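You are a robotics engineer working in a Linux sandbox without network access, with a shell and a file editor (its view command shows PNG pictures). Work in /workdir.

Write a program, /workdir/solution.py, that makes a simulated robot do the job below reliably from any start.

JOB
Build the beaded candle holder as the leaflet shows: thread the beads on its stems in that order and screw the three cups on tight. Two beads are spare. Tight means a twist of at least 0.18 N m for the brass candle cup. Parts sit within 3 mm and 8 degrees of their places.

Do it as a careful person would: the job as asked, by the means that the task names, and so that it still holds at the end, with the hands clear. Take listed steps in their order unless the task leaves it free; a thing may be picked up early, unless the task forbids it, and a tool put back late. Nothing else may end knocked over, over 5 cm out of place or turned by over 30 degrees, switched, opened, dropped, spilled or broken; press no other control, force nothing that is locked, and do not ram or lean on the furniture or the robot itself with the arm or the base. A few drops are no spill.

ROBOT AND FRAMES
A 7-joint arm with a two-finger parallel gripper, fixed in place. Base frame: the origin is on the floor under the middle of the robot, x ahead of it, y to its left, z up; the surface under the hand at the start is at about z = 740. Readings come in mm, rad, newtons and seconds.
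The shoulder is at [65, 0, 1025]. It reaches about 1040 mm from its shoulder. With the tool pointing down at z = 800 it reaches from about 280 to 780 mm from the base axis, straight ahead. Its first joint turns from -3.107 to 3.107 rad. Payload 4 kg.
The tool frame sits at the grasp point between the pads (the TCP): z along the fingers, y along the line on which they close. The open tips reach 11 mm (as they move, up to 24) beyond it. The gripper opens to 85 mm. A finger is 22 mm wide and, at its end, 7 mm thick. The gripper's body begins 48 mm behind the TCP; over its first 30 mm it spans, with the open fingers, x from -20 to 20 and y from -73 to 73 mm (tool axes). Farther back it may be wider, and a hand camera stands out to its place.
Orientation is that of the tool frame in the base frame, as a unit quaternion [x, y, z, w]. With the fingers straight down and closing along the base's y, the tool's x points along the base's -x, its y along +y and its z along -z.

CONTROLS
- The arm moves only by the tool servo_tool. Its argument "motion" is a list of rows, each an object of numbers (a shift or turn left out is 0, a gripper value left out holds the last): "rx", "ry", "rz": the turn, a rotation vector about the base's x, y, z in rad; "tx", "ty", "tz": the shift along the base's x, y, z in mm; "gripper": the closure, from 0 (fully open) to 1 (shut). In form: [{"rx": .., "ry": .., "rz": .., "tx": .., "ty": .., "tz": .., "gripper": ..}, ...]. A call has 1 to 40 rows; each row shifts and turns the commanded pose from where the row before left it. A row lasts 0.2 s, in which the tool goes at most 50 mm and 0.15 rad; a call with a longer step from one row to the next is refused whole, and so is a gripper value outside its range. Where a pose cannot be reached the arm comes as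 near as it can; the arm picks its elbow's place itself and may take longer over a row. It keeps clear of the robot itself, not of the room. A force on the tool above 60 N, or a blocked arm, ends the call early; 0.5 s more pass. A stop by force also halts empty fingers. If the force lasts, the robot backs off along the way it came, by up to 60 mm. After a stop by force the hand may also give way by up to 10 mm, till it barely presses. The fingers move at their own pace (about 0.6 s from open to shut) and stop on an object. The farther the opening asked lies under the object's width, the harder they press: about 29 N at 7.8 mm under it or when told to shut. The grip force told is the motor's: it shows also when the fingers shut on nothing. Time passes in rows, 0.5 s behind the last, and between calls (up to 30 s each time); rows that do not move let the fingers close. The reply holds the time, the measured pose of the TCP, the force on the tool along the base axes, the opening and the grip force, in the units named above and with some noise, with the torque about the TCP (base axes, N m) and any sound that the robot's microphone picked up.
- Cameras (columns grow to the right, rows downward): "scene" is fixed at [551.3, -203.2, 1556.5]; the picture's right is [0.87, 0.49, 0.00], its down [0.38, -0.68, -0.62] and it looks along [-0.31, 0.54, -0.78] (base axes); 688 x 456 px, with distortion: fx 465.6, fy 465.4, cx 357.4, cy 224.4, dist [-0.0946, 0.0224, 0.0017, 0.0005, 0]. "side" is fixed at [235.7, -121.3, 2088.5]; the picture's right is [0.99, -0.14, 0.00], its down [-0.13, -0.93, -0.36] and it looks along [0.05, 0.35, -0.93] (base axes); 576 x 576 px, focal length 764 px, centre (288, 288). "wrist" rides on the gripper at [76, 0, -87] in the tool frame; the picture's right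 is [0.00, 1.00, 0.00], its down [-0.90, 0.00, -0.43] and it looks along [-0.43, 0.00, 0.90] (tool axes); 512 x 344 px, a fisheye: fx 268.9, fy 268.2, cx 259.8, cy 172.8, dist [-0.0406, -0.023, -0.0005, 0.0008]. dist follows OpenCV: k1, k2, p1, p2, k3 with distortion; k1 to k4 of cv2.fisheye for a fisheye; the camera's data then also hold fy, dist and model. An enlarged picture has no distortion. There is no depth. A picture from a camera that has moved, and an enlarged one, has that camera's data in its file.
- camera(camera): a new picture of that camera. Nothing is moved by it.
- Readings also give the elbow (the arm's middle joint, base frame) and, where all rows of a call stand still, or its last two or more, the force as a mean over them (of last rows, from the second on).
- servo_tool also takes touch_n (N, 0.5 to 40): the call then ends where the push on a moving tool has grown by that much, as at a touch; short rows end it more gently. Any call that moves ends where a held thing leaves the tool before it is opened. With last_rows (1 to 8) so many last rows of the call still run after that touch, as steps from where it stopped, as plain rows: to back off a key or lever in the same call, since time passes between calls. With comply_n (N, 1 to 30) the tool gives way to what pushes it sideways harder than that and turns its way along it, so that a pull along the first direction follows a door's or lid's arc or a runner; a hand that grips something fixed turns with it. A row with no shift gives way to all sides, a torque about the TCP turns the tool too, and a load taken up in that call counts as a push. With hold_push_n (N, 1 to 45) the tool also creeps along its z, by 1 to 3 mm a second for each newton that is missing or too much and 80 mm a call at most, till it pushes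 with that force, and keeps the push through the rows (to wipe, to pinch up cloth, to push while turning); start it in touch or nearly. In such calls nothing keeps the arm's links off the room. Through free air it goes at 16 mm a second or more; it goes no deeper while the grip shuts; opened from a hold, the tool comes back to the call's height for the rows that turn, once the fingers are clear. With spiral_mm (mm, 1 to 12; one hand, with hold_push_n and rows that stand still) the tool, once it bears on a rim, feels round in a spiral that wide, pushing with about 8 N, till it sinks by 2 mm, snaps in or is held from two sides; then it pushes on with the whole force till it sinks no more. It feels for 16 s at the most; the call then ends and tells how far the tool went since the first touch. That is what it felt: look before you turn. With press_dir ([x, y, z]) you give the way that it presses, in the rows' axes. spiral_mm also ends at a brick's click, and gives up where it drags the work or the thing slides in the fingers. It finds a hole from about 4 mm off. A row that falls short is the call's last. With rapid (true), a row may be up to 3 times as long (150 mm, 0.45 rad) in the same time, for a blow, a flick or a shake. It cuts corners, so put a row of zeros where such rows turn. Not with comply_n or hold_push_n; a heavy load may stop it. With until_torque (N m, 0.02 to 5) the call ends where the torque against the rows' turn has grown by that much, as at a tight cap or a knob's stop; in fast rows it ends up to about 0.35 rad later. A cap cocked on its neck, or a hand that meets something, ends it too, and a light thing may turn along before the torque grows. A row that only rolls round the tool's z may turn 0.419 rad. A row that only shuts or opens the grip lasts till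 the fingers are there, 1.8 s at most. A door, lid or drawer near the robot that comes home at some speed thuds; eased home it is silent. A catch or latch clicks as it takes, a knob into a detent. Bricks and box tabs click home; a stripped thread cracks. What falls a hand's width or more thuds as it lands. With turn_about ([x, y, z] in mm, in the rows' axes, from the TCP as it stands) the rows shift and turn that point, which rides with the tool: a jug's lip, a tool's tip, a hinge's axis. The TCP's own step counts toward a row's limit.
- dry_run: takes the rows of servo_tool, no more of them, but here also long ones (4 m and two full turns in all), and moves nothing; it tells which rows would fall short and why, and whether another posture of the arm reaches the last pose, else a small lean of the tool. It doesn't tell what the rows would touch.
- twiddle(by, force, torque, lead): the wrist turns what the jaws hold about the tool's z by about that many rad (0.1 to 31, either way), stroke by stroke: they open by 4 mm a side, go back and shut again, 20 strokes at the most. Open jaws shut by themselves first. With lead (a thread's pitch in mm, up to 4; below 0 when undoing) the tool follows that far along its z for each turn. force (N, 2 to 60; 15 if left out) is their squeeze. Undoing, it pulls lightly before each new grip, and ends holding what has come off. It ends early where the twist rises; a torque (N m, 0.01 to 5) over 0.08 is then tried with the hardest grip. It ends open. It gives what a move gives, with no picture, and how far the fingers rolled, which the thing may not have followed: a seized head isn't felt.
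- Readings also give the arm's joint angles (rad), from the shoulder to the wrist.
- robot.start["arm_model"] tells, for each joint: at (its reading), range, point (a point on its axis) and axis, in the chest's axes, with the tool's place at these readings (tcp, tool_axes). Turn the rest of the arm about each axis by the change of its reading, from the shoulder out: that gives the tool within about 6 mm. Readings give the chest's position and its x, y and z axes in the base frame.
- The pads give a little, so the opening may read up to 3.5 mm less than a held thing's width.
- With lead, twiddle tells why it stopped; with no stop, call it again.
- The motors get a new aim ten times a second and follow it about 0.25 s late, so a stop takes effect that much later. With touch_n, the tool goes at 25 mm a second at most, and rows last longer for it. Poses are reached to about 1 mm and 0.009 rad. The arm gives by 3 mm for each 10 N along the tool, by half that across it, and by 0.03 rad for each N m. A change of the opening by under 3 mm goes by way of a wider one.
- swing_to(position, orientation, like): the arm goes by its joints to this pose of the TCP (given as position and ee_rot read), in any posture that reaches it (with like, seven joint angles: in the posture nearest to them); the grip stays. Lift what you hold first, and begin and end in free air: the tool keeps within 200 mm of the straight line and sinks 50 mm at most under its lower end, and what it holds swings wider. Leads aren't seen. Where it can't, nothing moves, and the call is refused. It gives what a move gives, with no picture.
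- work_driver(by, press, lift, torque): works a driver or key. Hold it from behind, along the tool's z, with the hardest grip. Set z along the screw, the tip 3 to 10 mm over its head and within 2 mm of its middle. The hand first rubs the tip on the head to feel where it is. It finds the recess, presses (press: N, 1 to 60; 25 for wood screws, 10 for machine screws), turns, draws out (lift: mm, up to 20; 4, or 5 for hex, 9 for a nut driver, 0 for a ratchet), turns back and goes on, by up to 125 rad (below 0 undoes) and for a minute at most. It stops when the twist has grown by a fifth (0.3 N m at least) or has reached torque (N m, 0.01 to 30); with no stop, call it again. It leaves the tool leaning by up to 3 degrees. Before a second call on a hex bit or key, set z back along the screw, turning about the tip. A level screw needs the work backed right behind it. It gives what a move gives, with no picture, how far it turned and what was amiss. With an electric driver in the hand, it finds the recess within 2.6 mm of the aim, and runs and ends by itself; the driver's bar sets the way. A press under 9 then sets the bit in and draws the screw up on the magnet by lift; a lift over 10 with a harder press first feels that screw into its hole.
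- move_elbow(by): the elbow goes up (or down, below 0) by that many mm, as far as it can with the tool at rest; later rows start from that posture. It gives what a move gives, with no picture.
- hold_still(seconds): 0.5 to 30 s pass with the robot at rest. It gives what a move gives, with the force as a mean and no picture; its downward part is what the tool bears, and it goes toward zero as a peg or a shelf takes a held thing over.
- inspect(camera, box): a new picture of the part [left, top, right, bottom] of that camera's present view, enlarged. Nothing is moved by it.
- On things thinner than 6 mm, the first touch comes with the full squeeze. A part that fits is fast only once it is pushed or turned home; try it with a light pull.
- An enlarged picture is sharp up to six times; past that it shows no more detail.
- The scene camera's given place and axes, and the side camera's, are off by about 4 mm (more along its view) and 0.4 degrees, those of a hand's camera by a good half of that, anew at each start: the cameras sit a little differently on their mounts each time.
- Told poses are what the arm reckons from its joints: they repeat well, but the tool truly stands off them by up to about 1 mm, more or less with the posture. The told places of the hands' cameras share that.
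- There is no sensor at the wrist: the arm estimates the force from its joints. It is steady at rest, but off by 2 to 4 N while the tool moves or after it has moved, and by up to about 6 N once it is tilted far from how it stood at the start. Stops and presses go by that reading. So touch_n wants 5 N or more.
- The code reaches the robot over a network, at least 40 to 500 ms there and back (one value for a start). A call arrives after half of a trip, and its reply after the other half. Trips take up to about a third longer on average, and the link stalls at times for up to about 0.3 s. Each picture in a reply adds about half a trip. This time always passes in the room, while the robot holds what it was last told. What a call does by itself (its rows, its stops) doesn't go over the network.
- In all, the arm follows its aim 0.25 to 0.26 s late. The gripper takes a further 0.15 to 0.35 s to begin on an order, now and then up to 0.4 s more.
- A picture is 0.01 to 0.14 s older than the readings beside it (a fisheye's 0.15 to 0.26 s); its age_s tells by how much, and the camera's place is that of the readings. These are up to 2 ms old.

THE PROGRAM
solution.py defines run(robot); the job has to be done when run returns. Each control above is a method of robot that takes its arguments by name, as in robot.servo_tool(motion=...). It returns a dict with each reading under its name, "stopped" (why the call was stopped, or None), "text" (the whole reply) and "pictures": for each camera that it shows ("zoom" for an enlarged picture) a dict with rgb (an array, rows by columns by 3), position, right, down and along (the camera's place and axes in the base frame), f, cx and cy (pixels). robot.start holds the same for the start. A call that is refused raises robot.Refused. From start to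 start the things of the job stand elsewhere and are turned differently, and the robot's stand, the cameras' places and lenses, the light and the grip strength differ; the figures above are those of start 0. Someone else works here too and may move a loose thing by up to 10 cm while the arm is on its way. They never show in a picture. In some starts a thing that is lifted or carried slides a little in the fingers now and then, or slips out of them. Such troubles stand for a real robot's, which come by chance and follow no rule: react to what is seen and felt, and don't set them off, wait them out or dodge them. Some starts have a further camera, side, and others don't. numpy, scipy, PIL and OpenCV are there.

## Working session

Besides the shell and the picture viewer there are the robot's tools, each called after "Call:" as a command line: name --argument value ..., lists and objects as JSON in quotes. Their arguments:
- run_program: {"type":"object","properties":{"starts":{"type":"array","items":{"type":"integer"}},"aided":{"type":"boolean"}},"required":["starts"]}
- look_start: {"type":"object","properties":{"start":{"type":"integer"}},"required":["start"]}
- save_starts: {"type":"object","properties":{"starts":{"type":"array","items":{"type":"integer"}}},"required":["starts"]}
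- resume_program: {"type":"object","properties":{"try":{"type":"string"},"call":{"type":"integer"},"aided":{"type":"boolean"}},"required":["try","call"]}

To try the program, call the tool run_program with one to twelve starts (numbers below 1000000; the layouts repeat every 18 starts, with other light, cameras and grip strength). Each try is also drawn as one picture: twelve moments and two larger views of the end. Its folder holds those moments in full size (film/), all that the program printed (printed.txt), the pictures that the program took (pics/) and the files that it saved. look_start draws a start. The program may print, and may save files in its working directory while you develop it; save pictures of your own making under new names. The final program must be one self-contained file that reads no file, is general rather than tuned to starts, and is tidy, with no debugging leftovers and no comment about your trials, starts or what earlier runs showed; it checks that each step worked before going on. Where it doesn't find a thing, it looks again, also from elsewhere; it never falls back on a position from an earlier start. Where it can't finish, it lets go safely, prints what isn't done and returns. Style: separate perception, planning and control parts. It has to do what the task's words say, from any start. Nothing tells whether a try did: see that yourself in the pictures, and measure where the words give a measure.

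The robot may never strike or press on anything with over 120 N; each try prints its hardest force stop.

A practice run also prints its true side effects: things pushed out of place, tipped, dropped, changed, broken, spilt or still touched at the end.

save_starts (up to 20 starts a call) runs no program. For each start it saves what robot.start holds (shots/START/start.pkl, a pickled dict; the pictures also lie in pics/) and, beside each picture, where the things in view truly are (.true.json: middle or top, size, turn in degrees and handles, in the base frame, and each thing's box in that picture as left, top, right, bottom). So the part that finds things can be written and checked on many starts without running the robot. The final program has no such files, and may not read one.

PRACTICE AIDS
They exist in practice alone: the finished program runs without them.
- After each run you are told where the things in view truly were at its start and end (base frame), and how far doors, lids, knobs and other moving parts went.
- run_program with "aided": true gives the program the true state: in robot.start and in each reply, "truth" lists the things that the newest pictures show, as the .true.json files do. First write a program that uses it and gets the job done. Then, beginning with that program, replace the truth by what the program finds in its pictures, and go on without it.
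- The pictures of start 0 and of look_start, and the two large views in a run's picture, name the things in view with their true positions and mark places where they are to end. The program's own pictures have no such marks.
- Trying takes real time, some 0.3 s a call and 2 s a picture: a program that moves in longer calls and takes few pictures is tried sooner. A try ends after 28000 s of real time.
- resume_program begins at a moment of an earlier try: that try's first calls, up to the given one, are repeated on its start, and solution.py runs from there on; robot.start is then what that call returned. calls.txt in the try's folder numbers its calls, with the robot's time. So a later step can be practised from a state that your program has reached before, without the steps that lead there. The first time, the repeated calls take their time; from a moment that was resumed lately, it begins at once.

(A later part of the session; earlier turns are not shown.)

```bash
cd /workdir && cat src/30_view* src/35_fixtures*
```

```text
# ======================================================================================
# Perception
# ======================================================================================

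class View:
    """A picture with its camera. For the hand camera, `hand` holds the boxes that hide things."""

    def __init__(self, picture, correction=None, hand=None):
        self.rgb = np.asarray(picture["rgb"])
        self.size = np.array(self.rgb.shape[1::-1])
        axes = np.column_stack([picture["right"], picture["down"], picture["along"]])
        self.told = Pose(np.array(picture["position"], float), Rotation.from_matrix(axes).as_matrix())
        self.camera = self.told if correction is None else self.told @ correction
        self.focal = np.array([picture["f"], picture.get("fy", picture["f"])], float)
        self.centre = np.array([picture["cx"], picture["cy"]], float) - 0.5
        self.model, self.dist = picture.get("model"), picture.get("dist")
        self.hand = hand
        self._slopes, self._layers = {}, {}

    def project(self, points, camera=None):
        q = (camera or self.camera).to_local(points)
        if self.model == "fisheye":
            off = np.hypot(q[..., 0], q[..., 1]) + 1e-9
            t, k = np.arctan2(off, q[..., 2]), self.dist
            t = np.minimum(t, 1.5)
            bent = t * (1 + k[0] * t ** 2 + k[1] * t ** 4 + k[2] * t ** 6 + k[3] * t ** 8)
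            xy = q[..., :2] * (bent / off)[..., None]
        else:
            xy = q[..., :2] / np.maximum(q[..., 2:], 1e-3)
            if self.model == "radial":
                r2 = np.minimum((xy ** 2).sum(-1, keepdims=True), 2.0)
                xy = xy * (1 + self.dist[0] * r2 + self.dist[1] * r2 ** 2)
        return xy * self.focal + self.centre

    def ray(self, uv):
        """The line of sight through a pixel."""
        target = (np.asarray(uv, float) - self.centre) / self.focal
        xy = target.copy()
        for _ in range(12):
            off = np.linalg.norm(xy) + 1e-9
            local = np.r_[xy / off * np.sin(off), np.cos(off)] if self.model == "fisheye" else np.r_[xy, 1]
            ray = self.camera.R @ local
            xy += target - (self.project(self.camera.p + 100 * ray) - self.centre) / self.focal
        return unit(ray)

    def inside(self, uv, margin=1):
        ok = ((uv >= margin) & (uv <= self.size - 1 - margin)).all(-1)
        if self.model == "fisheye":
            ok &= np.linalg.norm((uv - self.centre) / self.focal, axis=-1) < 0.9
        return ok

    def unhidden(self, points, margin=0.7):
        if self.hand is None:
            return np.ones(points.shape[:-1], bool)
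        return ~self.hand.hides(self.camera.p, points, margin)

    def scale(self, point):
        """Pixels per mm at a point."""
        depth = self.camera.to_local(point)
        return self.focal[0] / max(1.0, np.linalg.norm(depth) if self.model == "fisheye" else depth[2])

    def slopes(self, blur):
        """Relative gradients along u and along v of the brightness and of two colour differences."""
        if blur not in self._slopes:
            rgb = self.rgb.astype(np.float32)
            fine, level = cv2.GaussianBlur(rgb, (0, 0), blur), cv2.GaussianBlur(rgb, (0, 0), 4 * blur) + 14
            mix = np.array([[1 / 3, 1 / 3, 1 / 3], [1, -1, 0], [0, 1, -1]], np.float32)
            self._slopes[blur] = [cv2.transform(cv2.Sobel(fine, cv2.CV_32F, *d, scale=blur / 8) / level, mix)
                                  for d in ((1, 0), (0, 1))]
        return self._slopes[blur]

    def edge_layers(self, shrink):
        """Edge strength from 0 to 1 across eight directions, in a reduced picture."""
        if shrink not in self._layers:
            along_u, along_v = (cv2.resize(g, None, fx=shrink, fy=shrink, interpolation=cv2.INTER_AREA)
                                for g in self.slopes(1.2 if shrink > 0.4 else 2.4))
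            across = np.array([np.linalg.norm(along_u * np.cos(a) + along_v * np.sin(a), axis=-1)
                               for a in np.arange(8) * np.pi / 8], np.float32)
            strength = across.max(0) + 1e-6
            layers = (across / strength) ** 6 * strength ** 2 / (strength ** 2 + 0.025 ** 2)
            self._layers[shrink] = np.array([cv2.GaussianBlur(layer, (0, 0), 0.8) for layer in layers])
        return self._layers[shrink]


def sample(image, uv):
    """Bilinear samples of an image with up to four channels."""
    flat = np.asarray(uv, np.float32).reshape(-1, 2)
    pad = -len(flat) % 512
    grid = np.vstack([flat, np.zeros((pad, 2), np.float32)]).reshape(-1, 512, 2)
    out = cv2.remap(image, grid, None, cv2.INTER_LINEAR, borderMode=cv2.BORDER_REPLICATE)
    return out.reshape(len(flat) + pad, -1)[:len(flat)].reshape(uv.shape[:-1] + image.shape[2:])


class Outline:
    """The edges that a shape at a pose shows in a view."""

    def __init__(self, view, shape, pose, covers=()):
        eye = pose.to_local(view.camera.p)
        sight = unit(eye - shape.points)
        left, right = (sight * shape.left).sum(1), (sight * shape.right).sum(1)
        rim = left * right < 0
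        keep = np.flatnonzero(rim | ((shape.marks > 0) & (np.maximum(left, right) > 0.08)))
        steps = np.arange(0.7, 2 * shape.radius, 0.7) if shape.hollow else np.array([0.7, 1.4, 2.1, 3, 4, 5, 7])
        keep = keep[~shape.contains(shape.points[keep, None] + sight[keep, None] * steps[:, None]).any(1)]
        self.whole = shape.lengths[keep].sum()
        world = pose.to_world(shape.points[keep])
        seen = view.inside(view.project(world), 3) & view.unhidden(world)
        for other, place in covers:
            ray = world[:, None] + unit(view.camera.p - world)[:, None] * np.arange(1.0, 70, 1.5)[:, None]
            seen &= ~other.contains(place.to_local(ray)).any(1)
        keep, world = keep[seen], world[seen]
        self.share = shape.lengths[keep].sum() / (self.whole + 1e-9)
        self.local = shape.points[keep]
        self.uv = view.project(world)
        along = view.project(world + 0.1 * shape.tangents[keep] @ pose.R.T) - self.uv
        self.normals = unit(along[:, ::-1] * [1, -1])
        self.hole = shape.marks[keep] == Shape.HOLE
        self.end_on = abs(unit(eye)[2]) > np.cos(deg(27))
        outward = self.uv - view.project(pose.to_world(self.local * [0, 0, 1]))
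        self.normals *= np.where((self.normals * outward).sum(1) < 0, -1, 1)[:, None]
        self.rim = rim[keep] & (np.hypot(*self.local.T[:2]) > (0 if shape.hollow else 4))
        shown = shape.lengths[keep] * np.minimum(1, np.linalg.norm(along, axis=1) * 10 / view.scale(pose.p))
        self.weights = shown * np.where(self.hole, 2.5, np.where(self.rim, 1.0, 0.5))

    def response(self, view, uv, blur):
        """How strongly the picture changes across each edge; uv has shape (edges, samples, 2).

        A hole is dark, unless it is seen end on and lets the light through.
        """
        along_u, along_v = view.slopes(blur)
        across = sample(along_u, uv) * self.normals[:, None, :1] + sample(along_v, uv) * self.normals[:, None, 1:]
        dark_inside = self.hole[:, None] & (not self.end_on)
        return np.where(dark_inside, np.maximum(across[..., 0], 0), np.linalg.norm(across, axis=-1))

    def nearest_edges(self, view, span, blur):
        """For each edge point: the offset along its normal to the best picture edge, and its strength."""
        offsets = np.linspace(-span, span, 2 * int(min(2 * span / blur, 20)) + 1)
        response = self.response(view, self.uv[:, None] + self.normals[:, None] * offsets[:, None], blur)
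        inner = response[:, 1:-1]
        peaks = np.where((inner >= response[:, :-2]) & (inner > response[:, 2:]), inner, 0)
        best = (np.sqrt(peaks) * np.exp(-0.5 * (offsets[1:-1] / (0.7 * span)) ** 2)).argmax(1)
        rows = np.arange(len(best))
        before, at, after = (response[rows, best + k] for k in range(3))
        fine = np.clip((before - after) / (2 * np.minimum(before - 2 * at + after, -1e-9)), -0.5, 0.5)
        return offsets[best + 1] + fine * (offsets[1] - offsets[0]), peaks[rows, best]


@dataclass
class Fit:
    """A fitted pose; support is the share of the shape's edges that the picture shows where expected."""
    pose: Pose
    support: float = 0.0
    share: float = 0.0
    hole: float = 0.0

    @property
    def merit(self):
        return self.support + 0.15 * self.hole + 0.3 * min(self.share, 0.8)


def nudged(pose, step):
    return Pose(pose.p + step[:3], pose.R @ turn(step[3:]))


def refine(views, shape, pose, slack=(20, 20, 20, 1, 1), spans=(1.6, 1.0, 0.6, 0.35), covers=(), anchor=None):
    """Draw a pose onto the picture edges.

    slack holds the expected error of the anchor (the first pose, if left out): three
    lengths along the base axes, then tilt and spin.
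    """
    anchor = anchor or pose
    stiffness = 1 / np.r_[slack[:4], slack[3], slack[4] if shape.faceted else 1e-3]
    for span in np.repeat(spans, 2):
        jacobians, misses, weights = [], [], []
        for view in views:
            outline = Outline(view, shape, pose, covers)
            if len(outline.uv) < 8:
                continue
            scale = view.scale(pose.p)
            pixels = max(span * scale, 2.5)
            offset, strength = outline.nearest_edges(view, pixels, 1.2 if pixels < 9 else 2.4)
            moves = [view.project(nudged(pose, step).to_world(outline.local)) - outline.uv for step in np.eye(6) * 1e-3]
            jacobians.append(np.column_stack([(m * outline.normals).sum(1) for m in moves]) * 1e3 / scale)
            misses.append(offset / scale)
            weights.append(outline.weights * strength / (strength + 0.03))
        if not misses:
            return Fit(pose)
        J, miss, weight = np.vstack(jacobians), np.concatenate(misses), np.concatenate(weights)
        tilted = Rotation.from_matrix(pose.R.T @ swing(anchor.axis, pose.axis) @ pose.R)
        drift = np.r_[pose.p - anchor.p, tilted.as_rotvec()]
        step = np.zeros(6)
        for width in span * np.array([1.0, 0.5, 0.3, 0.2]):
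            w = weight / (1 + ((miss - J @ step) / width) ** 2) ** 2 / span ** 2
            step = np.linalg.solve(J.T @ (J * w[:, None]) + np.diag(stiffness ** 2),
                                   J.T @ (w * miss) - stiffness ** 2 * drift)
        pose = nudged(pose, step)
    return judge(views, shape, pose, covers)


def judge(views, shape, pose, covers=()):
    hits, weights, holes, shares = [], [], [], []
    for view in views:
        outline = Outline(view, shape, pose, covers)
        shares.append(outline.share)
        if len(outline.uv) < 8:
            continue
        tolerance = max(0.15 * view.scale(pose.p), 1.0)
        offset, strength = outline.nearest_edges(view, 3 * tolerance, 1.2)
        hits.append(np.exp(-0.5 * (offset / tolerance) ** 2) * strength ** 2 / (strength ** 2 + 0.025 ** 2))
        weights.append(outline.weights)
        holes.append(outline.hole)
    if not hits:
        return Fit(pose)
    hit, weight, hole = np.concatenate(hits), np.concatenate(weights), np.concatenate(holes)
    return Fit(pose, float(hit @ weight / weight.sum()), float(np.mean(shares)),
               float(hit[hole].mean()) if hole.sum() > 8 else 0.0)


def scan(view, shape, guesses, within, covers=(), rise=None):
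    """Slide each guessed pose up to `within` mm across the picture. Returns (score, pose) pairs, best first.

    The poses slide in the plane across `rise`, or across the line of sight if that is left out.
    """
    middle = np.mean([guess.p for guess in guesses], axis=0)
    shrink = min(1.0, 2.0 / view.scale(middle))
    layers = view.edge_layers(round(shrink, 2))
    shrink, span = layers.shape[2] / view.size[0], int(within * view.scale(middle) * shrink) + 1
    layers = np.pad(layers, ((0, 0), (span, span), (span, span)))
    away = np.hypot(*np.mgrid[-span:span + 1, -span:span + 1]) / span
    results = []
    for guess in guesses:
        outline = Outline(view, shape, guess, covers)
        if len(outline.uv) < 8:
            continue
        cells = np.round((outline.uv + 0.5) * shrink - 0.5).astype(int)
        ways = np.round(np.arctan2(*outline.normals.T[::-1]) / np.pi * len(layers)).astype(int) % len(layers)
        total = np.zeros(away.shape, np.float32)
        for (u, v), way, weight in zip(cells, ways, outline.weights / outline.weights.sum()):
            total += np.float32(weight) * layers[way, v:v + 2 * span + 1, u:u + 2 * span + 1]
        total *= 1 - 0.1 * away ** 2
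        v, u = np.unravel_index(total.argmax(), total.shape)
        ray = view.ray(view.project(guess.p) + np.array([u - span, v - span]) / shrink)
        normal = ray if rise is None else rise
        place = view.camera.p + ray * ((guess.p - view.camera.p) @ normal) / (ray @ normal)
        results.append((float(total[v, u]), Pose(place, guess.R)))
    return sorted(results, key=lambda result: -result[0])


def log_colours(view, points):
    """Logarithms of red, green and blue at the points, and whether the picture holds each point."""
    uv = view.project(points)
    shown = view.inside(uv) & ((points - view.camera.p) @ view.camera.axis > 20)
    return np.log(sample(view.rgb, uv).astype(np.float32) + 10), shown


def blocked(view, points, balls=()):
    """Whether the hand or one of the balls covers each point in the picture."""
    mask = np.zeros(view.rgb.shape[:2], np.uint8)
    for frame in view.hand.wireframes(2.5) if view.hand else ():
        cv2.fillConvexPoly(mask, cv2.convexHull(np.clip(view.project(frame), -4000, 4000).astype(np.int32)), 255)
    for *centre, radius in balls:
        if (centre - view.camera.p) @ view.camera.axis > radius:
            at = np.clip(view.project(np.array(centre)), -4000, 4000).astype(int)
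            cv2.circle(mask, tuple(at.tolist()), int(radius * view.scale(centre) + 1.5), 255, -1)
    return sample(mask, view.project(points)) > 0


def holder_candidates(view, centre, span, step):
    """Where the view shows a dark slab with three brass collars on wood: (score, pose) pairs, best first."""
    offsets = np.arange(-span, span + 1, step)
    cells = grid(centre[0] + offsets, centre[1] + offsets, TABLE + FOOT[2] - 3)
    colours, shown = log_colours(view, cells)
    shown &= ~blocked(view, cells)
    if not shown.any():
        return []
    light = colours[..., :2].mean(-1)
    dark = (np.clip((np.percentile(light[shown], 80) - light - 0.45) / 0.4, 0, 1) * shown).astype(np.float32)
    warm = (np.clip((colours[..., 0] - colours[..., 2] - 0.15) / 0.15, 0, 1) * shown * (1 - dark)).astype(np.float32)
    patch = grid(*[np.arange(-(165 // step), 165 // step + 1) * step] * 2)
    angles = np.arange(0, np.pi, deg(step))
    scores = []
    for angle in angles:
        along, across, _ = np.abs(np.moveaxis(patch @ turn(angle * UP), -1, 0))
        beyond = np.maximum(along - FOOT[0] / 2, across - FOOT[1] / 2)
        collar = np.hypot(np.minimum(along, np.abs(along - STEM_PITCH)), across)
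        top, around, brass = (mask.astype(np.float32) / mask.sum() for mask in
                              ((beyond < -1) & (collar > 13), (beyond > 3) & (beyond < 24), collar < 9))
        scores.append(0.7 * cv2.filter2D(dark, -1, top - 0.8 * around) + 0.15 * cv2.filter2D(warm, -1, around + brass))
    scores = np.array(scores)
    best, candidates = scores.max(0), []
    for _ in range(3):
        at = np.unravel_index(best.argmax(), best.shape)
        axes = turn(angles[scores[:, at[0], at[1]].argmax()] * UP)
        if axes[:, 1] @ cells[at] < 0:
            axes = turn(np.pi * UP) @ axes
        candidates.append((float(best[at]), Pose(cells[at], axes)))
        best = np.where(np.linalg.norm(cells - cells[at], axis=-1) < 120, -1, best)
    return candidates


def find_board(views, holder):
    """The leaflet's board behind the holder, and how well its white sheet and dark panel match (up to 1).

    Its frame lies at the middle of the lower edge, with y up the sheet and z toward the reader.
    """
    def pose(q):
        return holder @ Pose(np.array([q[0], q[1], 6.0]), turn(deg(q[2]) * UP) @ turn([np.pi / 2 - BOARD_LEAN, 0, 0]))

    def matcher(step):
        across, upward = np.arange(-45, BOARD[0] + 45, step) - BOARD[0] / 2, np.arange(-40, BOARD[1] + 40, step)
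        cells = grid(across, upward).reshape(-1, 3)
        x, y, _ = cells.T
        left, right, low, high = BOARD_PANEL
        sheet = (np.abs(x) < BOARD[0] / 2) & (y > 0) & (y < BOARD[1])
        model = np.where((x > left) & (x < right) & (y > low) & (y < high), -1.5, np.where(sheet, 1.0, 0.0))

        def match(q):
            total = count = 0.0
            for view in views:
                colours, shown = log_colours(view, pose(q).to_world(cells))
                if shown.sum() > 30:
                    a, b = colours[shown, 2] - colours[shown, 2].mean(), model[shown] - model[shown].mean()
                    total += shown.sum() * (a @ b) / (np.linalg.norm(a) * np.linalg.norm(b) + 1e-6)
                    count += shown.sum()
            return total / max(count, len(cells))
        return match

    guess = np.array(max(itertools.product(range(-300, 301, 30), range(90, 331, 20), (-20, -10, 0, 10, 20)),
                         key=matcher(22.0)), float)
    match = matcher(5.0)
    options = dict(initial_simplex=np.vstack([guess, guess + np.diag([15, 10, 5])]), xatol=0.3, fatol=1e-3)
    best = minimize(lambda q: -match(q), guess, method="Nelder-Mead", options=options)
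    return pose(best.x), -best.fun


def fit_tip(view, guess, within, covers=(), slack=20.0):
    """A stem's tip near a guess whose height is trusted."""
    starts = [Pose(guess + 0.6 * within * offset) for offset in [0, *map(heading, np.arange(6) * np.pi / 3)]]
    poses = [pose for _, pose in scan(view, STEM_TIP, starts, within / 2, covers, UP)[:4]]
    return max((refine([view], STEM_TIP, pose, (slack, slack, 0.05, 0.002, 1), (1.0, 0.6, 0.35), covers, Pose(guess))
                for pose in poses), key=lambda fit: fit.support, default=Fit(Pose(guess)))


def calibrate(sightings, height, least):
    """The hand camera's error of mounting and the place of a point at about that height, from (view, point) pairs.

    Sightings that disagree are left out. Returns None unless at least so many remain.
    """
    def misses(q):
        correction, rows = Pose(q[:3], turn(q[3:6])), []
        for view, fitted in sightings:
            expected, seen = (view.told @ correction).to_local(q[6:]), view.camera.to_local(fitted)
            rows.append((expected[:2] - seen[:2] / seen[2] * expected[2]) / 0.25)
        return np.r_[np.ravel(rows), q[:3] / [2.0, 2.0, 3.0], q[3:6] / 0.004, (q[8] - height) / 0.25]

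    while len(sightings) >= least:
        start = np.r_[np.zeros(6), np.median([fitted for _, fitted in sightings], axis=0)]
        q = least_squares(misses, start, loss="soft_l1", f_scale=1.5, x_scale="jac").x
        errors = np.linalg.norm(misses(q)[:2 * len(sightings)].reshape(-1, 2), axis=1)
        print('   agreeing',errors,q[:3])
        if errors.max() < 3.5:
            return (Pose(q[:3], turn(q[3:6])), q[6:]) if np.linalg.norm(q[:3]) < 12 else None
        sightings = [sighting for sighting, error in zip(sightings, errors) if error < errors.max()]
    return None


def holder_pose(tips):
    """The holder's pose from the tips of two or three stems, given by their numbers; None if they don't fit it."""
    if len(tips) < 2:
        return None
    along = heading(azimuth_of(tips[max(tips)] - tips[min(tips)]))
    middles = [tip - along * (stem - 1) * STEM_PITCH for stem, tip in tips.items()]
    middle = np.mean(middles, axis=0)
    if max(flat_distance(middle, other) for other in middles) > 2:
        return None
    return Pose(middle, turn(azimuth_of(along) * UP))
```

```bash
cd /workdir && cat src/40_parts*
```

```text
def ramp(x, low, high):
    return np.clip((x - low) / (high - low), 0, 1)


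def tints(colours, grey):
    """For logarithmic colours: the saturation, and how well each fits each coloured kind of part."""
    chroma = -np.diff(colours, axis=-1) - grey
    hue, saturation = np.degrees(np.arctan2(chroma[..., 1], chroma[..., 0])), np.linalg.norm(chroma, axis=-1)
    return saturation, {name: ramp(np.abs((hue - middle + 180) % 360 - 180), half + 5, half - 5)
                        * ramp(saturation, least, least + 0.15) for name, (middle, half, least) in HUES.items()}


class TopView:
    """A wide picture redrawn as seen from straight above, at the height of the loose parts' middles."""
    STEP, HEIGHT, STEEPEST = 2.0, 12.0, deg(54)

    def __init__(self, view, bench, held=None):
        self.view, self.bench, self.eye = view, bench, view.camera.p
        span = min(460.0, (self.eye[2] - bench.level) * np.tan(self.STEEPEST))
        offsets = np.arange(-span, span, self.STEP)
        self.cells = grid(self.eye[0] + offsets, self.eye[1] + offsets, bench.level + self.HEIGHT)
        colours, shown = log_colours(view, self.cells)
        balls = np.vstack([bench.stem_balls(stem) + [0, 0, 0, 1.5] for stem in range(3)])
        if held:
            balls = np.vstack([balls, balls_at(view.hand.pose.to_world(held.pose.p), held.kind.ball + 6)])
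        self.valid = (shown & ~blocked(view, self.cells, balls) & ~bench.behind_board(self.eye, self.cells)
                      & (unit(self.eye - self.cells)[..., 2] > np.cos(self.STEEPEST)) & bench.in_work_area(self.cells))
        foot = bench.on_foot(self.at_height(self.cells, FOOT[2]), 3) | bench.on_foot(self.at_height(self.cells, 0), 3)
        chroma = -np.diff(colours, axis=-1)
        self.wood = self.valid & ~foot & (np.linalg.norm(chroma - WOOD, axis=-1) < 0.16)
        wood = np.median(colours[self.wood], axis=0) if self.wood.sum() > 300 else 5.24 - np.r_[0, np.cumsum(WOOD)]
        self.grey = GREY - np.diff(wood) - WOOD
        saturation, self.fits = tints(colours, self.grey)
        light = colours.mean(-1) - wood.mean()
        self.dark = ramp(light, -0.45, -0.7) * ~foot
        self.fits["black"] = ramp(light, -0.6, -0.9) * ramp(saturation, 0.4, 0.25) * ~foot
        self.fits["pink"] *= ramp(light, -0.5, -0.3)
        self.coloured = np.max(list(self.fits.values()), axis=0)
        pale = ramp(saturation, 0.2, 0.12)
        self.white = self.standing_out(colours, 11, 20, 0.5 * foot) * self.mean(pale, self.disc(11))[0]
        busy, share = self.mean(np.maximum(self.coloured, pale * ramp(light, 0.05, 0.15) * ~foot), self.disc(14))
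        near_white = cv2.dilate(self.white, self.disc(8).astype(np.uint8))
        self.vacant = (share > 0.97) & (busy < 0.17) & (near_white < 0.34)
        self.wood &= (light > -0.3) & (self.coloured < 0.3)

    def at_height(self, points, height):
        """Where the lines of sight through the points are so high above the table."""
        drop = self.eye[2] - self.bench.level - height
        return self.eye + (points - self.eye) * drop / np.maximum(self.eye[2] - points[..., 2:], 1)

    def disc(self, outer, inner=-1.0):
        reach = int(outer / self.STEP)
        radius = np.hypot(*np.mgrid[-reach:reach + 1, -reach:reach + 1]) * self.STEP
        return ((radius <= outer) & (radius > inner)).astype(np.float32)

    def mean(self, layer, kernel):
        """The mean of a layer over the valid cells under a kernel, and the share of them that is valid."""
        weights = kernel / kernel.sum()
        total, share = (cv2.filter2D(image.astype(np.float32), -1, weights, borderType=cv2.BORDER_CONSTANT)
                        for image in (layer * self.valid, self.valid))
        return total / np.maximum(share, 1e-3), share

    def standing_out(self, colours, inner, outer, extra):
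        """How clearly each cell is the middle of a disc that is bluer and brighter than its surroundings all round."""
        blue, light = (cv2.GaussianBlur(layer, (0, 0), 0.7) for layer in (colours[..., 2], colours.mean(-1)))
        steps = []
        for angle in np.arange(12) * np.pi / 6:
            near, far = (np.round(heading(angle)[:2] * radius / self.STEP).astype(int) for radius in (inner, outer))
            bluer, brighter = (np.roll(layer, near, (0, 1)) - np.roll(layer, far, (0, 1)) for layer in (blue, light))
            steps.append(ramp(bluer - extra, 0.08, 0.22) * ramp(brighter, 0.02, 0.1))
        return np.mean(steps, axis=0, dtype=np.float32) ** 2

    def at(self, layer, point):
        """The value of a layer where the picture shows a point."""
        column, row = np.round((self.at_height(point, self.HEIGHT) - self.cells[0, 0])[:2] / self.STEP).astype(int)
        return layer[row, column] if 0 <= min(row, column) and max(row, column) < len(layer) else 0

    def bare_spots(self):
        """Points of the table with nothing but wood around them."""
        bare = cv2.erode(self.wood.astype(np.uint8), self.disc(30).astype(np.uint8), borderValue=0)
        return list(self.at_height(self.cells[::12, ::12][bare[::12, ::12] > 0], 0.0))

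    def parts(self):
        """The loose parts that the picture shows."""
        peaks = []
        for name, kind in KINDS.items():
            radius = kind.shape.radius
            layer = self.coloured if name == "white" else self.fits["orange" if name == "cup" else name]
            inner, share = self.mean(layer, self.disc(radius, 3))
            outer, around = self.mean(self.dark if name == "black" else layer, self.disc(radius + 13, radius + 5))
            score = self.white - 1.5 * inner if name == "white" else inner - 1.2 * outer
            score = score * (share > 0.55) * (around > 0.3)
            tops = (score > 0.42) & (score == cv2.dilate(score, self.disc(10).astype(np.uint8)))
            whole = (share > 0.92) & ((around > 0.75) & (outer < 0.3) if name == "black" else around > 0.55)
            peaks += [(float(score[at]) + 0.12 * (name == "cup"), name, at, whole[at]) for at in zip(*np.nonzero(tops))]
        taken, found = [], []
        for score, name, at, whole in sorted(peaks, reverse=True):
            shape, cell = KINDS[name].shape, self.cells[at]
            if all(flat_distance(cell, other) > 0.8 * (shape.radius + radius) for other, radius in taken):
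                taken.append((cell, shape.radius))
                place = self.at_height(cell, (FOOT[2] if self.bench.on_foot(cell) else 1.5) + shape.height / 2)
                if whole:
                    detail = self.view.scale(place) * unit(self.eye - place)[2] ** 2
                    found.append(Part(name, Pose(place), detail, {name: score ** 2 * min(detail, 0.7)}))
        return found


def closeness(a, b):
    """The distance between two parts, as a share of the distance at which they touch."""
    return flat_distance(a.pose.p, b.pose.p) / (a.kind.shape.radius + b.kind.shape.radius)


def update_parts(bench, top):
    """Merge a top view into the list of loose parts: add new ones, move known ones, drop those that are gone."""
    unseen, found = list(bench.parts), top.parts()
    for seen in found:
        known = min(unseen, key=lambda part: closeness(part, seen), default=None)
        if known is None or closeness(known, seen) > 0.75:
            bench.parts.append(seen)
            continue
        unseen.remove(known)
        for name, vote in seen.votes.items():
            known.votes[name] = known.votes.get(name, 0.0) + vote
        known.name = max(known.votes, key=known.votes.get)
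        moved = flat_distance(known.pose.p, seen.pose.p) > 3 + 2.5 / seen.detail
        if known.name == seen.name and (seen.detail > known.detail or moved):
            known.pose, known.detail = seen.pose, seen.detail
    for part in unseen:
        displaced = any(closeness(part, seen) < (1.25 if seen.name == part.name else 0.95) for seen in found)
        if displaced or top.at(top.vacant, part.pose.p):
            bench.parts.remove(part)


def colour_match(view, name, pose, grey):
    """Whether the surface of a part at that pose has the part's colour, glare left aside."""
    shape = KINDS[name].shape
    facing = (unit(pose.to_local(view.camera.p) - shape.points) * (shape.left + shape.right)).sum(1) > 0.7
    local = shape.points[facing & (np.hypot(*shape.points.T[:2]) > 6)] * 0.94
    colours, shown = log_colours(view, pose.to_world(local))
    colours = colours[shown & view.unhidden(pose.to_world(local), 1.5)]
    if len(colours) < 20:
        return False
    saturation, fits = tints(colours, grey)
    light = colours.mean(-1)
    if name == "white":
        return np.mean(saturation < 0.3) > 0.6 and np.mean(light > 4.3) > 0.3
    if name == "black":
        return np.mean(saturation < 0.4) > 0.6 and np.mean(light < 4.4) > 0.2
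    own, glare = fits["orange" if name == "cup" else name].mean(), np.mean((saturation < 0.4) & (light > 5))
    return own > max(0.12, 0.45 * (1 - glare))


def spun(shape, pose):
    """The poses that differ from this one by a turn about its axis and look different."""
    turns = np.arange(3) * 2 * np.pi / (3 * shape.sides) if shape.faceted else [0.0]
    return [Pose(pose.p, pose.R @ turn(angle * UP)) for angle in turns]


def best_fit(view, name, poses, grey):
    """The best fit of a part of the right colour that starts from one of the poses."""
    fits = [refine([view], KINDS[name].shape, pose) for pose in poses]
    return max((fit for fit in fits if fit.share > 0.3 and colour_match(view, name, fit.pose, grey)),
               key=lambda fit: fit.merit, default=None)


def fit_part(view, name, guesses, within, grey, rise=None, keep=4):
    """The best fit of a part within so many mm of the guessed poses."""
    shape = KINDS[name].shape
    ranked = scan(view, shape, [pose for guess in guesses for pose in spun(shape, guess)], within, rise=rise)
    return best_fit(view, name, [pose for _, pose in ranked[:keep]], grey) or Fit(guesses[0])


def fit_by_hole(view, name, middle, grey):
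    """The best fit of a bead that is turned about its middle until its hole lies on a ring in the picture."""
    shape, poses = KINDS[name].shape, []
    if shape.hollow or shape.faceted:
        return Fit(Pose(middle))
    leans = grid(*[np.radians(np.arange(-72, 73, 3))] * 2).reshape(-1, 3)
    leans = leans[np.linalg.norm(leans, axis=1) < deg(73)]
    axes = swing(UP, view.camera.p - middle) @ turn(leans)
    ring = np.array([heading(angle) for angle in np.arange(16) * np.pi / 8])
    inner, outer = (log_colours(view, middle + (ring * radius + UP * (shape.high - 1)) @ axes.transpose(0, 2, 1))[0]
                    for radius in (BORE - 0.6, BORE + 0.6))
    contrast = np.linalg.norm(inner - outer, axis=-1)
    scores = (contrast ** 2 / (contrast ** 2 + 0.3 ** 2)).mean(1)
    for _ in range(3):
        best = scores.argmax()
        poses.append(Pose(middle, axes[best]))
        scores[np.linalg.norm(leans - leans[best], axis=1) < deg(15)] = 0
    return best_fit(view, name, poses, grey) or Fit(Pose(middle))


def better(fit, other, margin=0.0):
    """The other fit if it beats the first by the margin, else the first."""
    return other if other.merit > fit.merit + margin else fit


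def in_doubt(fit, shape, support, hole):
    """A round bead shows much the same outline however it lies: only its hole tells."""
    return fit.support < support or fit.hole < hole and not (shape.hollow or shape.faceted)


def examine_loose(view, part, bench):
    """The exact pose of a part that lies on the table or on the holder's foot, or None if it is not there."""
    shape, eye = part.kind.shape, view.camera.p
    floors, within = [bench.level], 12
    if bench.on_foot(part.pose.p, 25):
        floors, within = [bench.level, bench.level + FOOT[2]], 20

    def lowered(pose, floor):
        return Pose(eye + (pose.p - eye) * (eye[2] - floor - shape.reach(pose, -UP)) / (eye[2] - pose.p[2]), pose.R)

    def search(poses, keep):
        guesses = ([lowered(pose, floor + 2) for pose in poses] for floor in floors)
        return max((fit_part(view, part.name, some, within, bench.grey, UP, keep) for some in guesses),
                   key=lambda fit: fit.merit)

    fit = search([Pose(part.pose.p), part.pose], 3)
    if in_doubt(fit, shape, 0.75, 0.6):
        leans = (20, 38, 54, 68, 82, 96, 110, 165) if shape.hollow else (20, 50, 70, 90)
        other = search([Pose(part.pose.p, turn(heading(azimuth) * deg(lean))) for lean in leans
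                        for azimuth in np.arange(0, 2 * np.pi, np.pi / (8 if 30 < lean < 150 else 4))], 8)
        other = better(other, fit_by_hole(view, part.name, better(fit, other).pose.p, bench.grey))
        fit = better(fit, other, 0.03)
    bottom = fit.pose.p[2] - shape.reach(fit.pose, -UP)
    floor = min(floors, key=lambda floor: abs(bottom - floor - 2))
    print('   loose',part.name,fit.pose.p,'tilt %.0f sup %.2f hole %.2f share %.2f height %.1f floor %.0f'%(np.degrees(angle_between(fit.pose.axis,UP)),fit.support,fit.hole,fit.share,bottom-floor,floor))
    if fit.support < (0.48 if shape.hollow else 0.42) or not -8 < bottom - floor < 13:
        return None
    pose = end_toward(UP, part.name, fit.pose)
    if angle_between(pose.axis, UP) < deg(4):
        pose = Pose(pose.p, swing(pose.axis, UP) @ pose.R)
    ring = [np.r_[pose.p[:2], floor] + heading(angle) * (shape.radius + 3) for angle in np.arange(24) * np.pi / 12]
    colours, _ = log_colours(view, np.array(ring))
    on_mat = np.mean(tints(colours, bench.grey)[0] < 0.19) > 0.55 and bottom > floor + 1 and floor == bench.level
    leaning = deg(7) < angle_between(pose.axis, UP) < deg(35)
    return lowered(pose, floor + (MAT if on_mat and not leaning else 0.0))


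def examine_held(view, part, bench, on_stem=False):
    """The fit of the part between the fingers, which may have slid or turned there. A stem hides its hole."""
    tool, inside = view.hand.pose, part.pose
    fit = fit_part(view, part.name, [tool @ inside], 6, bench.grey)
    for angles in (np.arange(-90, 90, 12), np.arange(-24, 25, 6)):
        if not in_doubt(fit, part.kind.shape, *((0.5, 0.0) if on_stem else (0.65, 0.6))):
            break
        poses = [tool @ Pose(inside.p, turn([0, angle, 0]) @ inside.R) for angle in np.radians(angles)]
        other = fit_part(view, part.name, poses, 12, bench.grey, keep=8)
        other = better(other, fit_by_hole(view, part.name, better(fit, other).pose.p, bench.grey))
        turned = np.arccos(min(1.0, abs(other.pose.axis @ fit.pose.axis)))
        fit = better(fit, other, 0.03 + 0.1 * turned)
        inside = tool.inverse() @ fit.pose
    return fit


def fit_capped_tip(view, guess, within, grey):
    """A stem's tip near a guess whose height is trusted, judging by the cup that covers it."""
    eye, rise = view.camera.p, UP * (KINDS["cup"].shape.height / 2 - CUP_LEAD_IN - 1)
    fit = fit_part(view, "cup", [Pose(guess + rise)], within, grey, UP)
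    return Fit(Pose(eye + (fit.pose.p - eye) * (eye - guess - rise)[2] / (eye - fit.pose.p)[2] - rise), fit.support)


def examine_stack(view, stem, bench):
    """How far above its seat the last part of a stack sits, or None if it is not on the stem."""
    name, seat, best = bench.stacks[stem][-1], bench.seat(stem), None
    shape = KINDS[name].shape
    for gap in np.arange(0, bench.tips[stem][2] - seat.p[2] + shape.height / 2, 6):
        fit = fit_part(view, name, [seat.shifted(UP * gap)], 3, bench.grey, keep=2)
        sight = unit(fit.pose.p - view.camera.p)
        off = fit.pose.p - seat.p
        along = -(off[:2] @ sight[:2]) / (sight[:2] @ sight[:2] + 0.3 ** 2)
        off = off + along * sight
        if fit.support > 0.4 and np.hypot(*off[:2]) < 3.5 and (best is None or fit.support > best[0] + 0.05):
            best = fit.support, float(off[2])
            print('   stack',name,off,'along %.1f sup %.2f hole %.2f'%(along,fit.support,fit.hole))
            if abs(off[2]) < 4:
                break
```

```bash
cd /workdir && cat src/50_arm_model* src/55_planner*
```

```text
# ======================================================================================
# Planning
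# ======================================================================================

class Reach:
    """What the arm can reach, and how the tool goes from one pose to the next."""
    MAX_ROLL = deg(140)
    MIN_BEND, MAX_BEND = deg(14), deg(108)

    def __init__(self, start):
        model = start["arm_model"]
        points = np.array(model["point"], float) + start["chest position"]
        self.shoulder = np.r_[points[0, :2], points[1, 2]]
        self.upper = np.linalg.norm(points[3] - points[1])
        self.fore = np.linalg.norm(points[5] - points[3])
        self.hand = np.linalg.norm(np.array(model["tcp"]) - model["point"][5])

    def bearing(self, point):
        return azimuth_of(point - self.shoulder)

    def radius(self, point):
        return flat_distance(point, self.shoulder)

    def facing(self, pose):
        """Azimuth of the camera's side of the hand, on the branch that the last joint allows."""
        bearing = self.bearing(pose.p - self.hand * pose.axis)
        return bearing + wrap(azimuth_of(pose.R[:, 1]) + np.pi / 2 - bearing)

    def elbow(self, pose):
        """Where the elbow is when it stands as high as it can."""
        line = pose.p - self.hand * pose.axis - self.shoulder
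        span, out = np.linalg.norm(line), unit(line)
        along = (self.upper ** 2 - self.fore ** 2 + span ** 2) / (2 * span)
        return self.shoulder + out * along + unit(UP - out * out[2]) * np.sqrt(max(self.upper ** 2 - along ** 2, 0))

    def spare(self, pose, least_bend=MIN_BEND):
        """How far a pose lies inside the arm's limits, in mm or half degrees; negative outside."""
        wrist = pose.p - self.hand * pose.axis
        span = np.linalg.norm(wrist - self.shoulder)
        room = min(self.upper + self.fore - 14 - span, span - 270, self.radius(wrist) - 230)
        if room < 0:
            return room
        bend = angle_between(wrist - self.elbow(pose), pose.axis)
        roll = abs(self.facing(pose) - self.bearing(wrist))
        return min(room, 2 * np.degrees(min(self.MAX_BEND - bend, bend - least_bend, self.MAX_ROLL - roll)))

    def between(self, a, b):
        """The motion from a to b as a function of 0..1, with its length and its turn."""
        spin = self.facing(b) - self.facing(a)
        rest = Rotation.from_matrix(turn(-spin * UP) @ b.R @ a.R.T).as_rotvec()

        def at(s):
            return Pose(a.p + s * (b.p - a.p), turn(s * spin * UP) @ turn(s * rest) @ a.R)
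        return at, float(np.linalg.norm(b.p - a.p)), abs(spin) + float(np.linalg.norm(rest))


@dataclass
class Grasp:
    """Where the tool closes from that opening on that width; the part may turn out narrower by `give`."""
    pose: Pose
    width: float
    opening: float
    cost: float = 0.0
    give: float = 4.0

    @property
    def hover(self):
        return self.pose.shifted(-50 * self.pose.axis)


@dataclass
class Threading:
    """The tool's axes that hold a part upright over a stem, and how deep the stem may enter before it is let go."""
    axes: np.ndarray
    held: Part
    tip: np.ndarray
    depth: float = 0.0
    cost: float = 0.0

    def at(self, depth):
        """The tool's pose when the tip is so far inside the part."""
        middle = self.tip + UP * (self.held.kind.shape.height / 2 - depth)
        return Pose(middle - self.axes @ self.held.pose.p, self.axes)

    def depth_at(self, tool):
        return float(self.at(0).p[2] - tool.p[2])

    def viewing(self, camera):
        """A pose beside the tip, from which the camera (given in the tool frame) sees both tip and part."""
        shape, outward = self.held.kind.shape, heading(azimuth_of(self.axes[:, 1]) + np.pi / 2)
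        sight = self.axes @ (self.held.pose.p - camera)
        lean = np.arctan2(sight @ outward, -sight[2])
        back = (self.held.kind.ball + 9) / np.cos(lean) + (14 + shape.height / 2) * np.tan(lean)
        return self.at(-14).shifted(-outward * float(np.clip(back, 8, 45)))


class Planner:
    """Chooses poses and paths that the arm reaches and that keep the hand off everything on the bench."""
    TILTS = np.radians([0, 3, 6, 10, -6, -12, 15, 21, -20, 28, 36, 43, 50])
    LYING_TILTS = np.radians([0, 20, 30, 40, 48, 55, -20, -30, -36, -42])
    MARGIN, HOPELESS = 14.0, 25.0

    def __init__(self, reach, bench, camera):
        self.reach, self.bench, self.camera = reach, bench, camera

    def clearance(self, pose, opening, balls, held=None):
        """The gap between the hand, forearm and held part, and the balls; for the hand's body also the table."""
        hand = Hand(pose, opening)
        gap = hand.bottoms()[4:].min() - self.bench.level - MAT
        near = balls[np.linalg.norm(balls[:, :3] - (pose.p - 150 * pose.axis), axis=1) < 270]
        if len(near):
            gap = min(gap, (hand.distances(near[:, :3]) - near[:, 3]).min())
            if held:
                gaps = np.linalg.norm(near[:, :3] - pose.to_world(held.pose.p), axis=1) - near[:, 3] - held.kind.ball
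                gap = min(gap, gaps.min())
        if len(balls):
            wrist = pose.p - self.reach.hand * pose.axis
            forearm = self.reach.elbow(pose) - wrist
            share = np.clip((balls[:, :3] - wrist) @ forearm / (forearm @ forearm), 0, 1)
            gaps = np.linalg.norm(balls[:, :3] - wrist - share[:, None] * forearm, axis=1) - balls[:, 3] - 65
            gap = min(gap, gaps.min())
        return float(gap)

    def is_free(self, pose, opening=85.0, held=None):
        return self.reach.spare(pose) > 4 and self.clearance(pose, opening, self.bench.balls(), held) > self.MARGIN

    def route(self, start, goal, opening, held=None):
        """The poses to go through, ending with the goal, or None. The wrist straightens only if need be."""
        return self._route(start, goal, opening, held, Reach.MIN_BEND) or self._route(start, goal, opening, held, 0.0)

    def _route(self, start, goal, opening, held, least_bend):
        balls = self.bench.balls()
        ends = [(pose, self.clearance(pose, opening, balls, held), min(0, self.reach.spare(pose)))
                for pose in (start, goal)]
        checked = {}

        def allowed(pose):
            away = [np.linalg.norm(pose.p - end.p) for end, _, _ in ends]
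            margin = min(self.MARGIN, *(gap - 2.5 + 0.15 * d for d, (_, gap, _) in zip(away, ends)))
            slack = min(0, *(spare - 3 + 0.05 * d for d, (_, _, spare) in zip(away, ends)))
            return self.reach.spare(pose, least_bend) >= slack and self.clearance(pose, opening, balls, held) >= margin

        def open_way(a, b):
            if (id(a), id(b)) not in checked:
                at, length, angle = self.reach.between(a, b)
                shares = np.linspace(0, 1, int(max(length / 10, angle / 0.07)) + 2)
                checked[id(a), id(b)] = all(allowed(at(s)) for s in np.r_[shares[::4], shares])
            return checked[id(a), id(b)]

        hubs = [[]] + [[self.lookout(self.reach.bearing(pose.p), radius, height)]
                       for pose in (start, goal) for radius, height in ((520, 250), (470, 360))]
        hubs += [hubs[1] + hubs[3], hubs[2] + hubs[4]]
        ways = itertools.product(self._exits(start), hubs, self._exits(goal))
        paths = [out + hub + back[::-1] + [goal] for out, hub, back in ways]
        paths.sort(key=lambda path: sum(np.linalg.norm(a.p - b.p) + 70 for a, b in zip([start] + path, path)))
        return next((path for path in paths if all(open_way(a, b) for a, b in zip([start] + path, path))), None)

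    def _lifts(self, pose):
        """Poses straight above one. Where the arm is too short for them, the tool leans outward."""
        lean = turn(deg(18) * np.cross(heading(self.reach.bearing(pose.p)), UP))
        lifts = [Pose(np.r_[pose.p[:2], self.bench.level + height], pose.R) for height in (130, 190, 250, 340)]
        return [lift if self.reach.spare(lift) > 0 else Pose(lift.p, lean @ lift.R)
                for lift in lifts if lift.p[2] > pose.p[2] + 10]

    def _exits(self, pose):
        """Ways from a pose into free air: none, up, back along the fingers, or first away from the stems."""
        holder = self.bench.holder
        ways = [[]] + [[lift] for lift in self._lifts(pose)]
        ways += [[pose.shifted(-pose.axis * back)] for back in (40, 120, 220)]
        if holder and self.bench.on_foot(pose.p, 45) and pose.p[2] < self.bench.level + 130:
            aside = pose.shifted(holder.R @ [0, 25 * np.sign(holder.to_local(pose.p)[1]), 15])
            ways += [[aside, lift] for lift in self._lifts(aside)]
        return ways

    def lookout(self, bearing, radius, height, tilt=0.0):
        place = self.reach.shoulder + heading(bearing) * radius
        return Pose(np.r_[place[:2], self.bench.level + height], tool_axes(bearing, tilt))

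    def views_of(self, point, distance, turns, tilts, opening=85.0, held=None):
        """Free poses that have the point so far from the camera, a little above the middle of the picture."""
        ahead = self.camera + distance * heading(0) * -np.sin(deg(17)) + distance * UP * np.cos(deg(17))
        for swivel, tilt in itertools.product(turns, tilts):
            axes = tool_axes(self.reach.bearing(point) + deg(swivel), deg(tilt))
            pose = Pose(point - axes @ ahead, axes)
            if self.is_free(pose, opening, held):
                yield pose

    @staticmethod
    def favourite(part):
        """The side from which to come at a part; it changes after each failure."""
        return deg((0, 50, -50, 95, -95)[part.failures % 5])

    def _pinch(self, axes, contact, width, floors):
        """The tool's pose that has the contact well inside the pads and the finger tips above the floors."""
        tip = Hand.tip(width)
        spots = grid(np.arange(-7, 8.0), [0.0])[0, :, None] + UP * (tip - np.arange(1.0, 17.5, 0.5))[:, None]
        corners = np.array([(x, y * (width / 2 + 9), tip) for x in (-11, 11) for y in (-1, 1)])
        free = np.ones(spots.shape[:2], bool)
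        for point, normal in floors:
            free &= (contact - point) @ normal - spots @ (axes.T @ normal) + (corners @ (axes.T @ normal)).min() >= 1.9
        if not free.any():
            return None, 0.0
        inset = tip - spots[..., 2]
        hold = np.where(free, 1 / (1.6 / (11 - np.abs(spots[..., 0])) + 1 / inset) - 0.08 * np.abs(spots[..., 0]), -9)
        best = np.unravel_index(hold.argmax(), hold.shape)
        return Pose(contact - axes @ spots[best], axes), float(hold[best])

    def _sides(self):
        return azimuth_of(self.bench.holder.R[:, 0]) + np.radians(np.arange(0, 360, 15))

    def _proper_pinches(self, part):
        """Ways to take a standing, overturned or lying part, as the arguments of _pinch."""
        kind, pose = part.kind, part.pose
        floors = [(UP * (pose.p[2] - kind.shape.reach(pose, -UP)), UP)]
        if pose.axis[2] > np.cos(deg(35)):
            floors.append((pose.to_world(UP * kind.floor), pose.axis))
            ways = [(swing(UP, pose.axis) @ tool_axes(side, tilt), kind.hold, kind.width)
                    for side in self._sides() for tilt in self.TILTS]
        elif pose.axis[2] < -np.cos(deg(35)):
            floors.append((pose.to_world(UP * CUP_NUT.floor), -pose.axis))
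            ways = [(tool_axes(side, tilt), CUP_NUT.hold, CUP_NUT.width)
                    for side in self._sides() for tilt in np.radians([48, 55])]
        else:
            along = azimuth_of(pose.axis)
            ways = [(tool_axes(along + swivel, tilt), kind.hold, kind.width)
                    for swivel in np.radians([0, 180, 8, -8, 172, -172]) for tilt in self.LYING_TILTS]
            if part.name == "cup":
                floors.append((pose.to_world(UP * kind.floor), pose.axis))
            elif abs(pose.axis[2]) < 0.3:
                ways += [(tool_axes(along + swivel, tilt), 0.0, kind.shape.height)
                         for swivel in (np.pi / 2, -np.pi / 2) for tilt in self.TILTS]
        return [(axes, pose.to_world(UP * hold), width, floors) for axes, hold, width in ways]

    def _rough_pinches(self, part):
        """Ways to take a part by its outermost points from any side, just to get it out of a corner."""
        corners = part.pose.to_world(part.kind.shape.corners)
        floors = [(UP * corners[:, 2].min(), UP)]
        if not self.bench.on_foot(part.pose.p):
            floors.append(self.bench.nearest_wall(part.pose.p))
        for side in self._sides():
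            closing = heading(side + np.pi / 2)
            across = corners @ closing
            near, far = (corners[np.abs(across - end) < 0.5].mean(0) for end in (across.min(), across.max()))
            if np.linalg.norm(np.cross(far - near, closing)) < 16:
                for tilt in self.LYING_TILTS:
                    yield tool_axes(side, tilt), (near + far) / 2, float(np.ptp(across)), floors

    def _reachable(self, part, pinches, present):
        """The pinches that the arm can reach, as grasps whose cost takes no note of the things around yet."""
        for axes, contact, width, floors in pinches:
            tool, firmness = self._pinch(axes, contact, width, floors)
            if tool and min(self.reach.spare(tool), self.reach.spare(tool.shifted(-50 * tool.axis))) > 3:
                swivel = abs(self.reach.facing(tool) - self.reach.bearing(part.pose.p) - self.favourite(part))
                change = Rotation.from_matrix(present.R.T @ axes).magnitude() if present else 0.0
                yield Grasp(tool, width, width + 16, swivel / deg(50) + angle_between(tool.axis, -UP) / deg(12)
                            + max(0.0, 2.5 - firmness) + max(0.0, 15 - self.reach.spare(tool)) / 5
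                            + min(1.0, change / deg(12)))

    def _cheapest(self, part, stem, grasps):
        """The grasp that costs least, counting the room round the fingers and the way on to the stem."""
        balls, best, onward = self.bench.balls(without=part), None, {}
        for grasp in sorted(grasps, key=lambda grasp: grasp.cost):
            if best and grasp.cost >= best.cost:
                break
            way = [grasp.pose.shifted(move) for move in [*np.outer((0, -12, -25, -50), grasp.pose.axis), UP * 40]]
            for spread, wanted in ((16, 5.0), (10, 2.0), (6, 0.5)):
                gap = min(self.clearance(pose, grasp.width + spread, balls) for pose in way)
                if gap > wanted:
                    break
            else:
                continue
            held = Part(part.name, end_toward(-UP, part.name, grasp.pose.inverse() @ part.pose), width=grasp.width)
            key = tuple(np.round(30 * held.pose.axis))
            if key not in onward:
                threading = self.threading(held, stem)
                onward[key] = threading.cost if threading else 7 + self.landing_cost(held)
            grasp.opening = grasp.width + spread
            grasp.cost += onward[key] + max(0.0, 12 - gap) ** 2 / 12 + (16 - spread) ** 2 / 36
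            if best is None or grasp.cost < best.cost:
                best = grasp
        return best

    def grasp(self, part, stem, present=None):
        """The best way to take a part that is to go on a stem; a hand that is already `present` is rather kept."""
        for pinches, give in ((self._proper_pinches, 4.0), (self._rough_pinches, 12.0)):
            if grasp := self._cheapest(part, stem, self._reachable(part, pinches(part), present)):
                return replace(grasp, give=give)
        return None

    def threading(self, held, stem):
        """How to bring a held part down a stem, or None if it lies too askew in the fingers."""
        axis, shape, tip = held.pose.axis, held.kind.shape, self.bench.tips[stem]
        tilt = np.arctan2(axis[0], -axis[2])
        if held.name == "cup":
            if angle_between(axis, -UP) > deg(4) or np.hypot(*held.pose.p[:2]) > 2.5:
                return None
        elif not deg(-44) < tilt < deg(57) or abs(axis[1]) > np.sin(deg(18)):
            return None
        top, balls = self.bench.stack_top(stem), self.bench.balls()
        on_stem = np.linalg.norm(balls[:, :2] - tip[:2], axis=1) < 1
        balls = balls[~(on_stem & (balls[:, 3] > 5) & (balls[:, 2] > top - 30))]
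        opening, best = held.width + 14, None
        for away, swivel in sorted((abs(s - self.favourite(held)), s) for s in np.radians(np.arange(-120, 121, 15))):
            cost = away / deg(60) + max(0.0, -tilt - deg(15)) / deg(8) + max(0.0, tilt - deg(35)) / deg(10)
            if best and cost >= best.cost:
                break
            axes = tool_axes(azimuth_of(self.bench.holder.R[:, 1]) + swivel, tilt)
            plan = Threading(swing(axes @ axis, UP) @ axes, held, tip)
            lowest = Hand(plan.at(0), held.width).bottoms()[:2].min()
            deepest = CUP_LEAD_IN + 2 if held.name == "cup" else min(52.0, tip[2] - top - 2, lowest - top - 2)
            viewing = plan.viewing(self.camera)
            gap = min(self.clearance(pose, opening, balls) for pose in (viewing, plan.at(0)))
            for depth in np.linspace(deepest / 6, deepest, 6):
                deeper = self.clearance(plan.at(depth), opening, balls)
                if deeper < 4:
                    break
                plan.depth, gap = float(depth), min(gap, deeper)
            spare = min(self.reach.spare(pose) for pose in (viewing, plan.at(-45), plan.at(plan.depth)))
            if gap < 4 or spare < 3 or plan.depth < min(deepest - 0.1, shape.height + 2):
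                continue
            plan.cost = cost + (deepest - plan.depth) / 15 + max(0.0, 10 - gap) / 4 + max(0.0, 15 - spare) / 8
            if best is None or plan.cost < best.cost:
                best = plan
        return best

    def dish_grasp(self, stem):
        """The pads on the rim of a cup's dish, where they have the longest lever."""
        cup, width = self.bench.seat(stem).p, 2 * KINDS["cup"].shape.radius
        return Grasp(Pose(cup + UP * (Hand.tip(width) - 11.2), tool_axes(self.reach.bearing(cup))), width, width + 16)

    @staticmethod
    def _landing(held):
        """The tool's tilt for putting a held part down, and by how much the part then misses standing upright."""
        axis = held.pose.axis
        tilt = float(np.clip(np.arctan2(axis[0], -axis[2]), deg(-40), deg(54)))
        return tilt, angle_between(tool_axes(0, tilt) @ axis, UP)

    def landing_cost(self, held):
        tilt, askew = self._landing(held)
        return self.HOPELESS if askew > deg(20) else abs(tilt) / deg(40) + askew / deg(3)

    def _put(self, held, spot, side, standing):
        """The tool's pose that has a held part on a spot, with the camera toward that side."""
        tilt = self._landing(held)[0] if standing else 0.0
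        axes = tool_axes(side, tilt)
        axis = axes @ held.pose.axis
        if standing:
            axes = swing(axis, UP + heading(side) * (axis @ heading(side)) * (abs(tilt) > deg(39))) @ axes
        elif held.name != "cup":
            axes = swing(axis, axis * [1, 1, 0]) @ axes
        height = held.kind.shape.reach(Pose(spot, axes @ held.pose.R), -UP)
        pose = Pose(spot + UP * height - axes @ held.pose.p, axes)
        return pose.shifted(UP * max(0.0, spot[2] + 1 - Hand(pose, held.width).bottoms().min()))

    def _landings(self, held, present, standing):
        """Poses with room to put a held part down and to take it again, one for each bare spot, best first."""
        balls, options, used = self.bench.balls(), [], set()
        for (key, spot), swivel in itertools.product(self.bench.spots.items(), np.radians(np.arange(-135, 136, 22.5))):
            bearing = self.reach.bearing(spot)
            pose = self._put(held, spot, bearing + swivel, standing)
            if min(self.reach.spare(pose), self.reach.spare(pose.shifted(UP * 50))) > 8:
                mouth = abs(wrap(azimuth_of(-pose.R @ held.pose.axis) - bearing))
                awry = 0.0 if standing else 3 * (mouth if held.name == "cup" else min(mouth, np.pi - mouth))
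                options.append((abs(swivel) / deg(60) + flat_distance(spot, present.p) / 400 + awry
                                + abs(self.reach.radius(spot) - 570) / 80, len(options), key, pose))
        for margin, (_, _, key, pose) in itertools.product((16, 8), sorted(options)):
            again = Pose(pose.to_world(held.pose.p) + UP * 20, tool_axes(self.reach.bearing(pose.p)))
            way = (pose, pose.shifted(UP * 50), pose.shifted(-50 * pose.axis), again)
            if key not in used and all(self.clearance(p, held.width + 16, balls, held) > margin for p in way):
                used.add(key)
                yield pose

    def landing(self, held, present, stem):
        """The tool's pose that stands a held part on a bare spot, else lays it where the next grasp can right it."""
        tilt, askew = self._landing(held)
        if askew < deg(32 if held.name == "cup" else 22) or abs(tilt) < deg(30) and askew < deg(40):
            if pose := next(self._landings(held, present, standing=True), None):
                return pose
        poses = list(itertools.islice(self._landings(held, present, standing=False), 40))
        for pose in poses:
            grasp = self.grasp(Part(held.name, end_toward(UP, held.name, pose @ held.pose)), stem)
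            if grasp and grasp.cost < self.HOPELESS:
                return pose
        return poses[0] if poses else None
```

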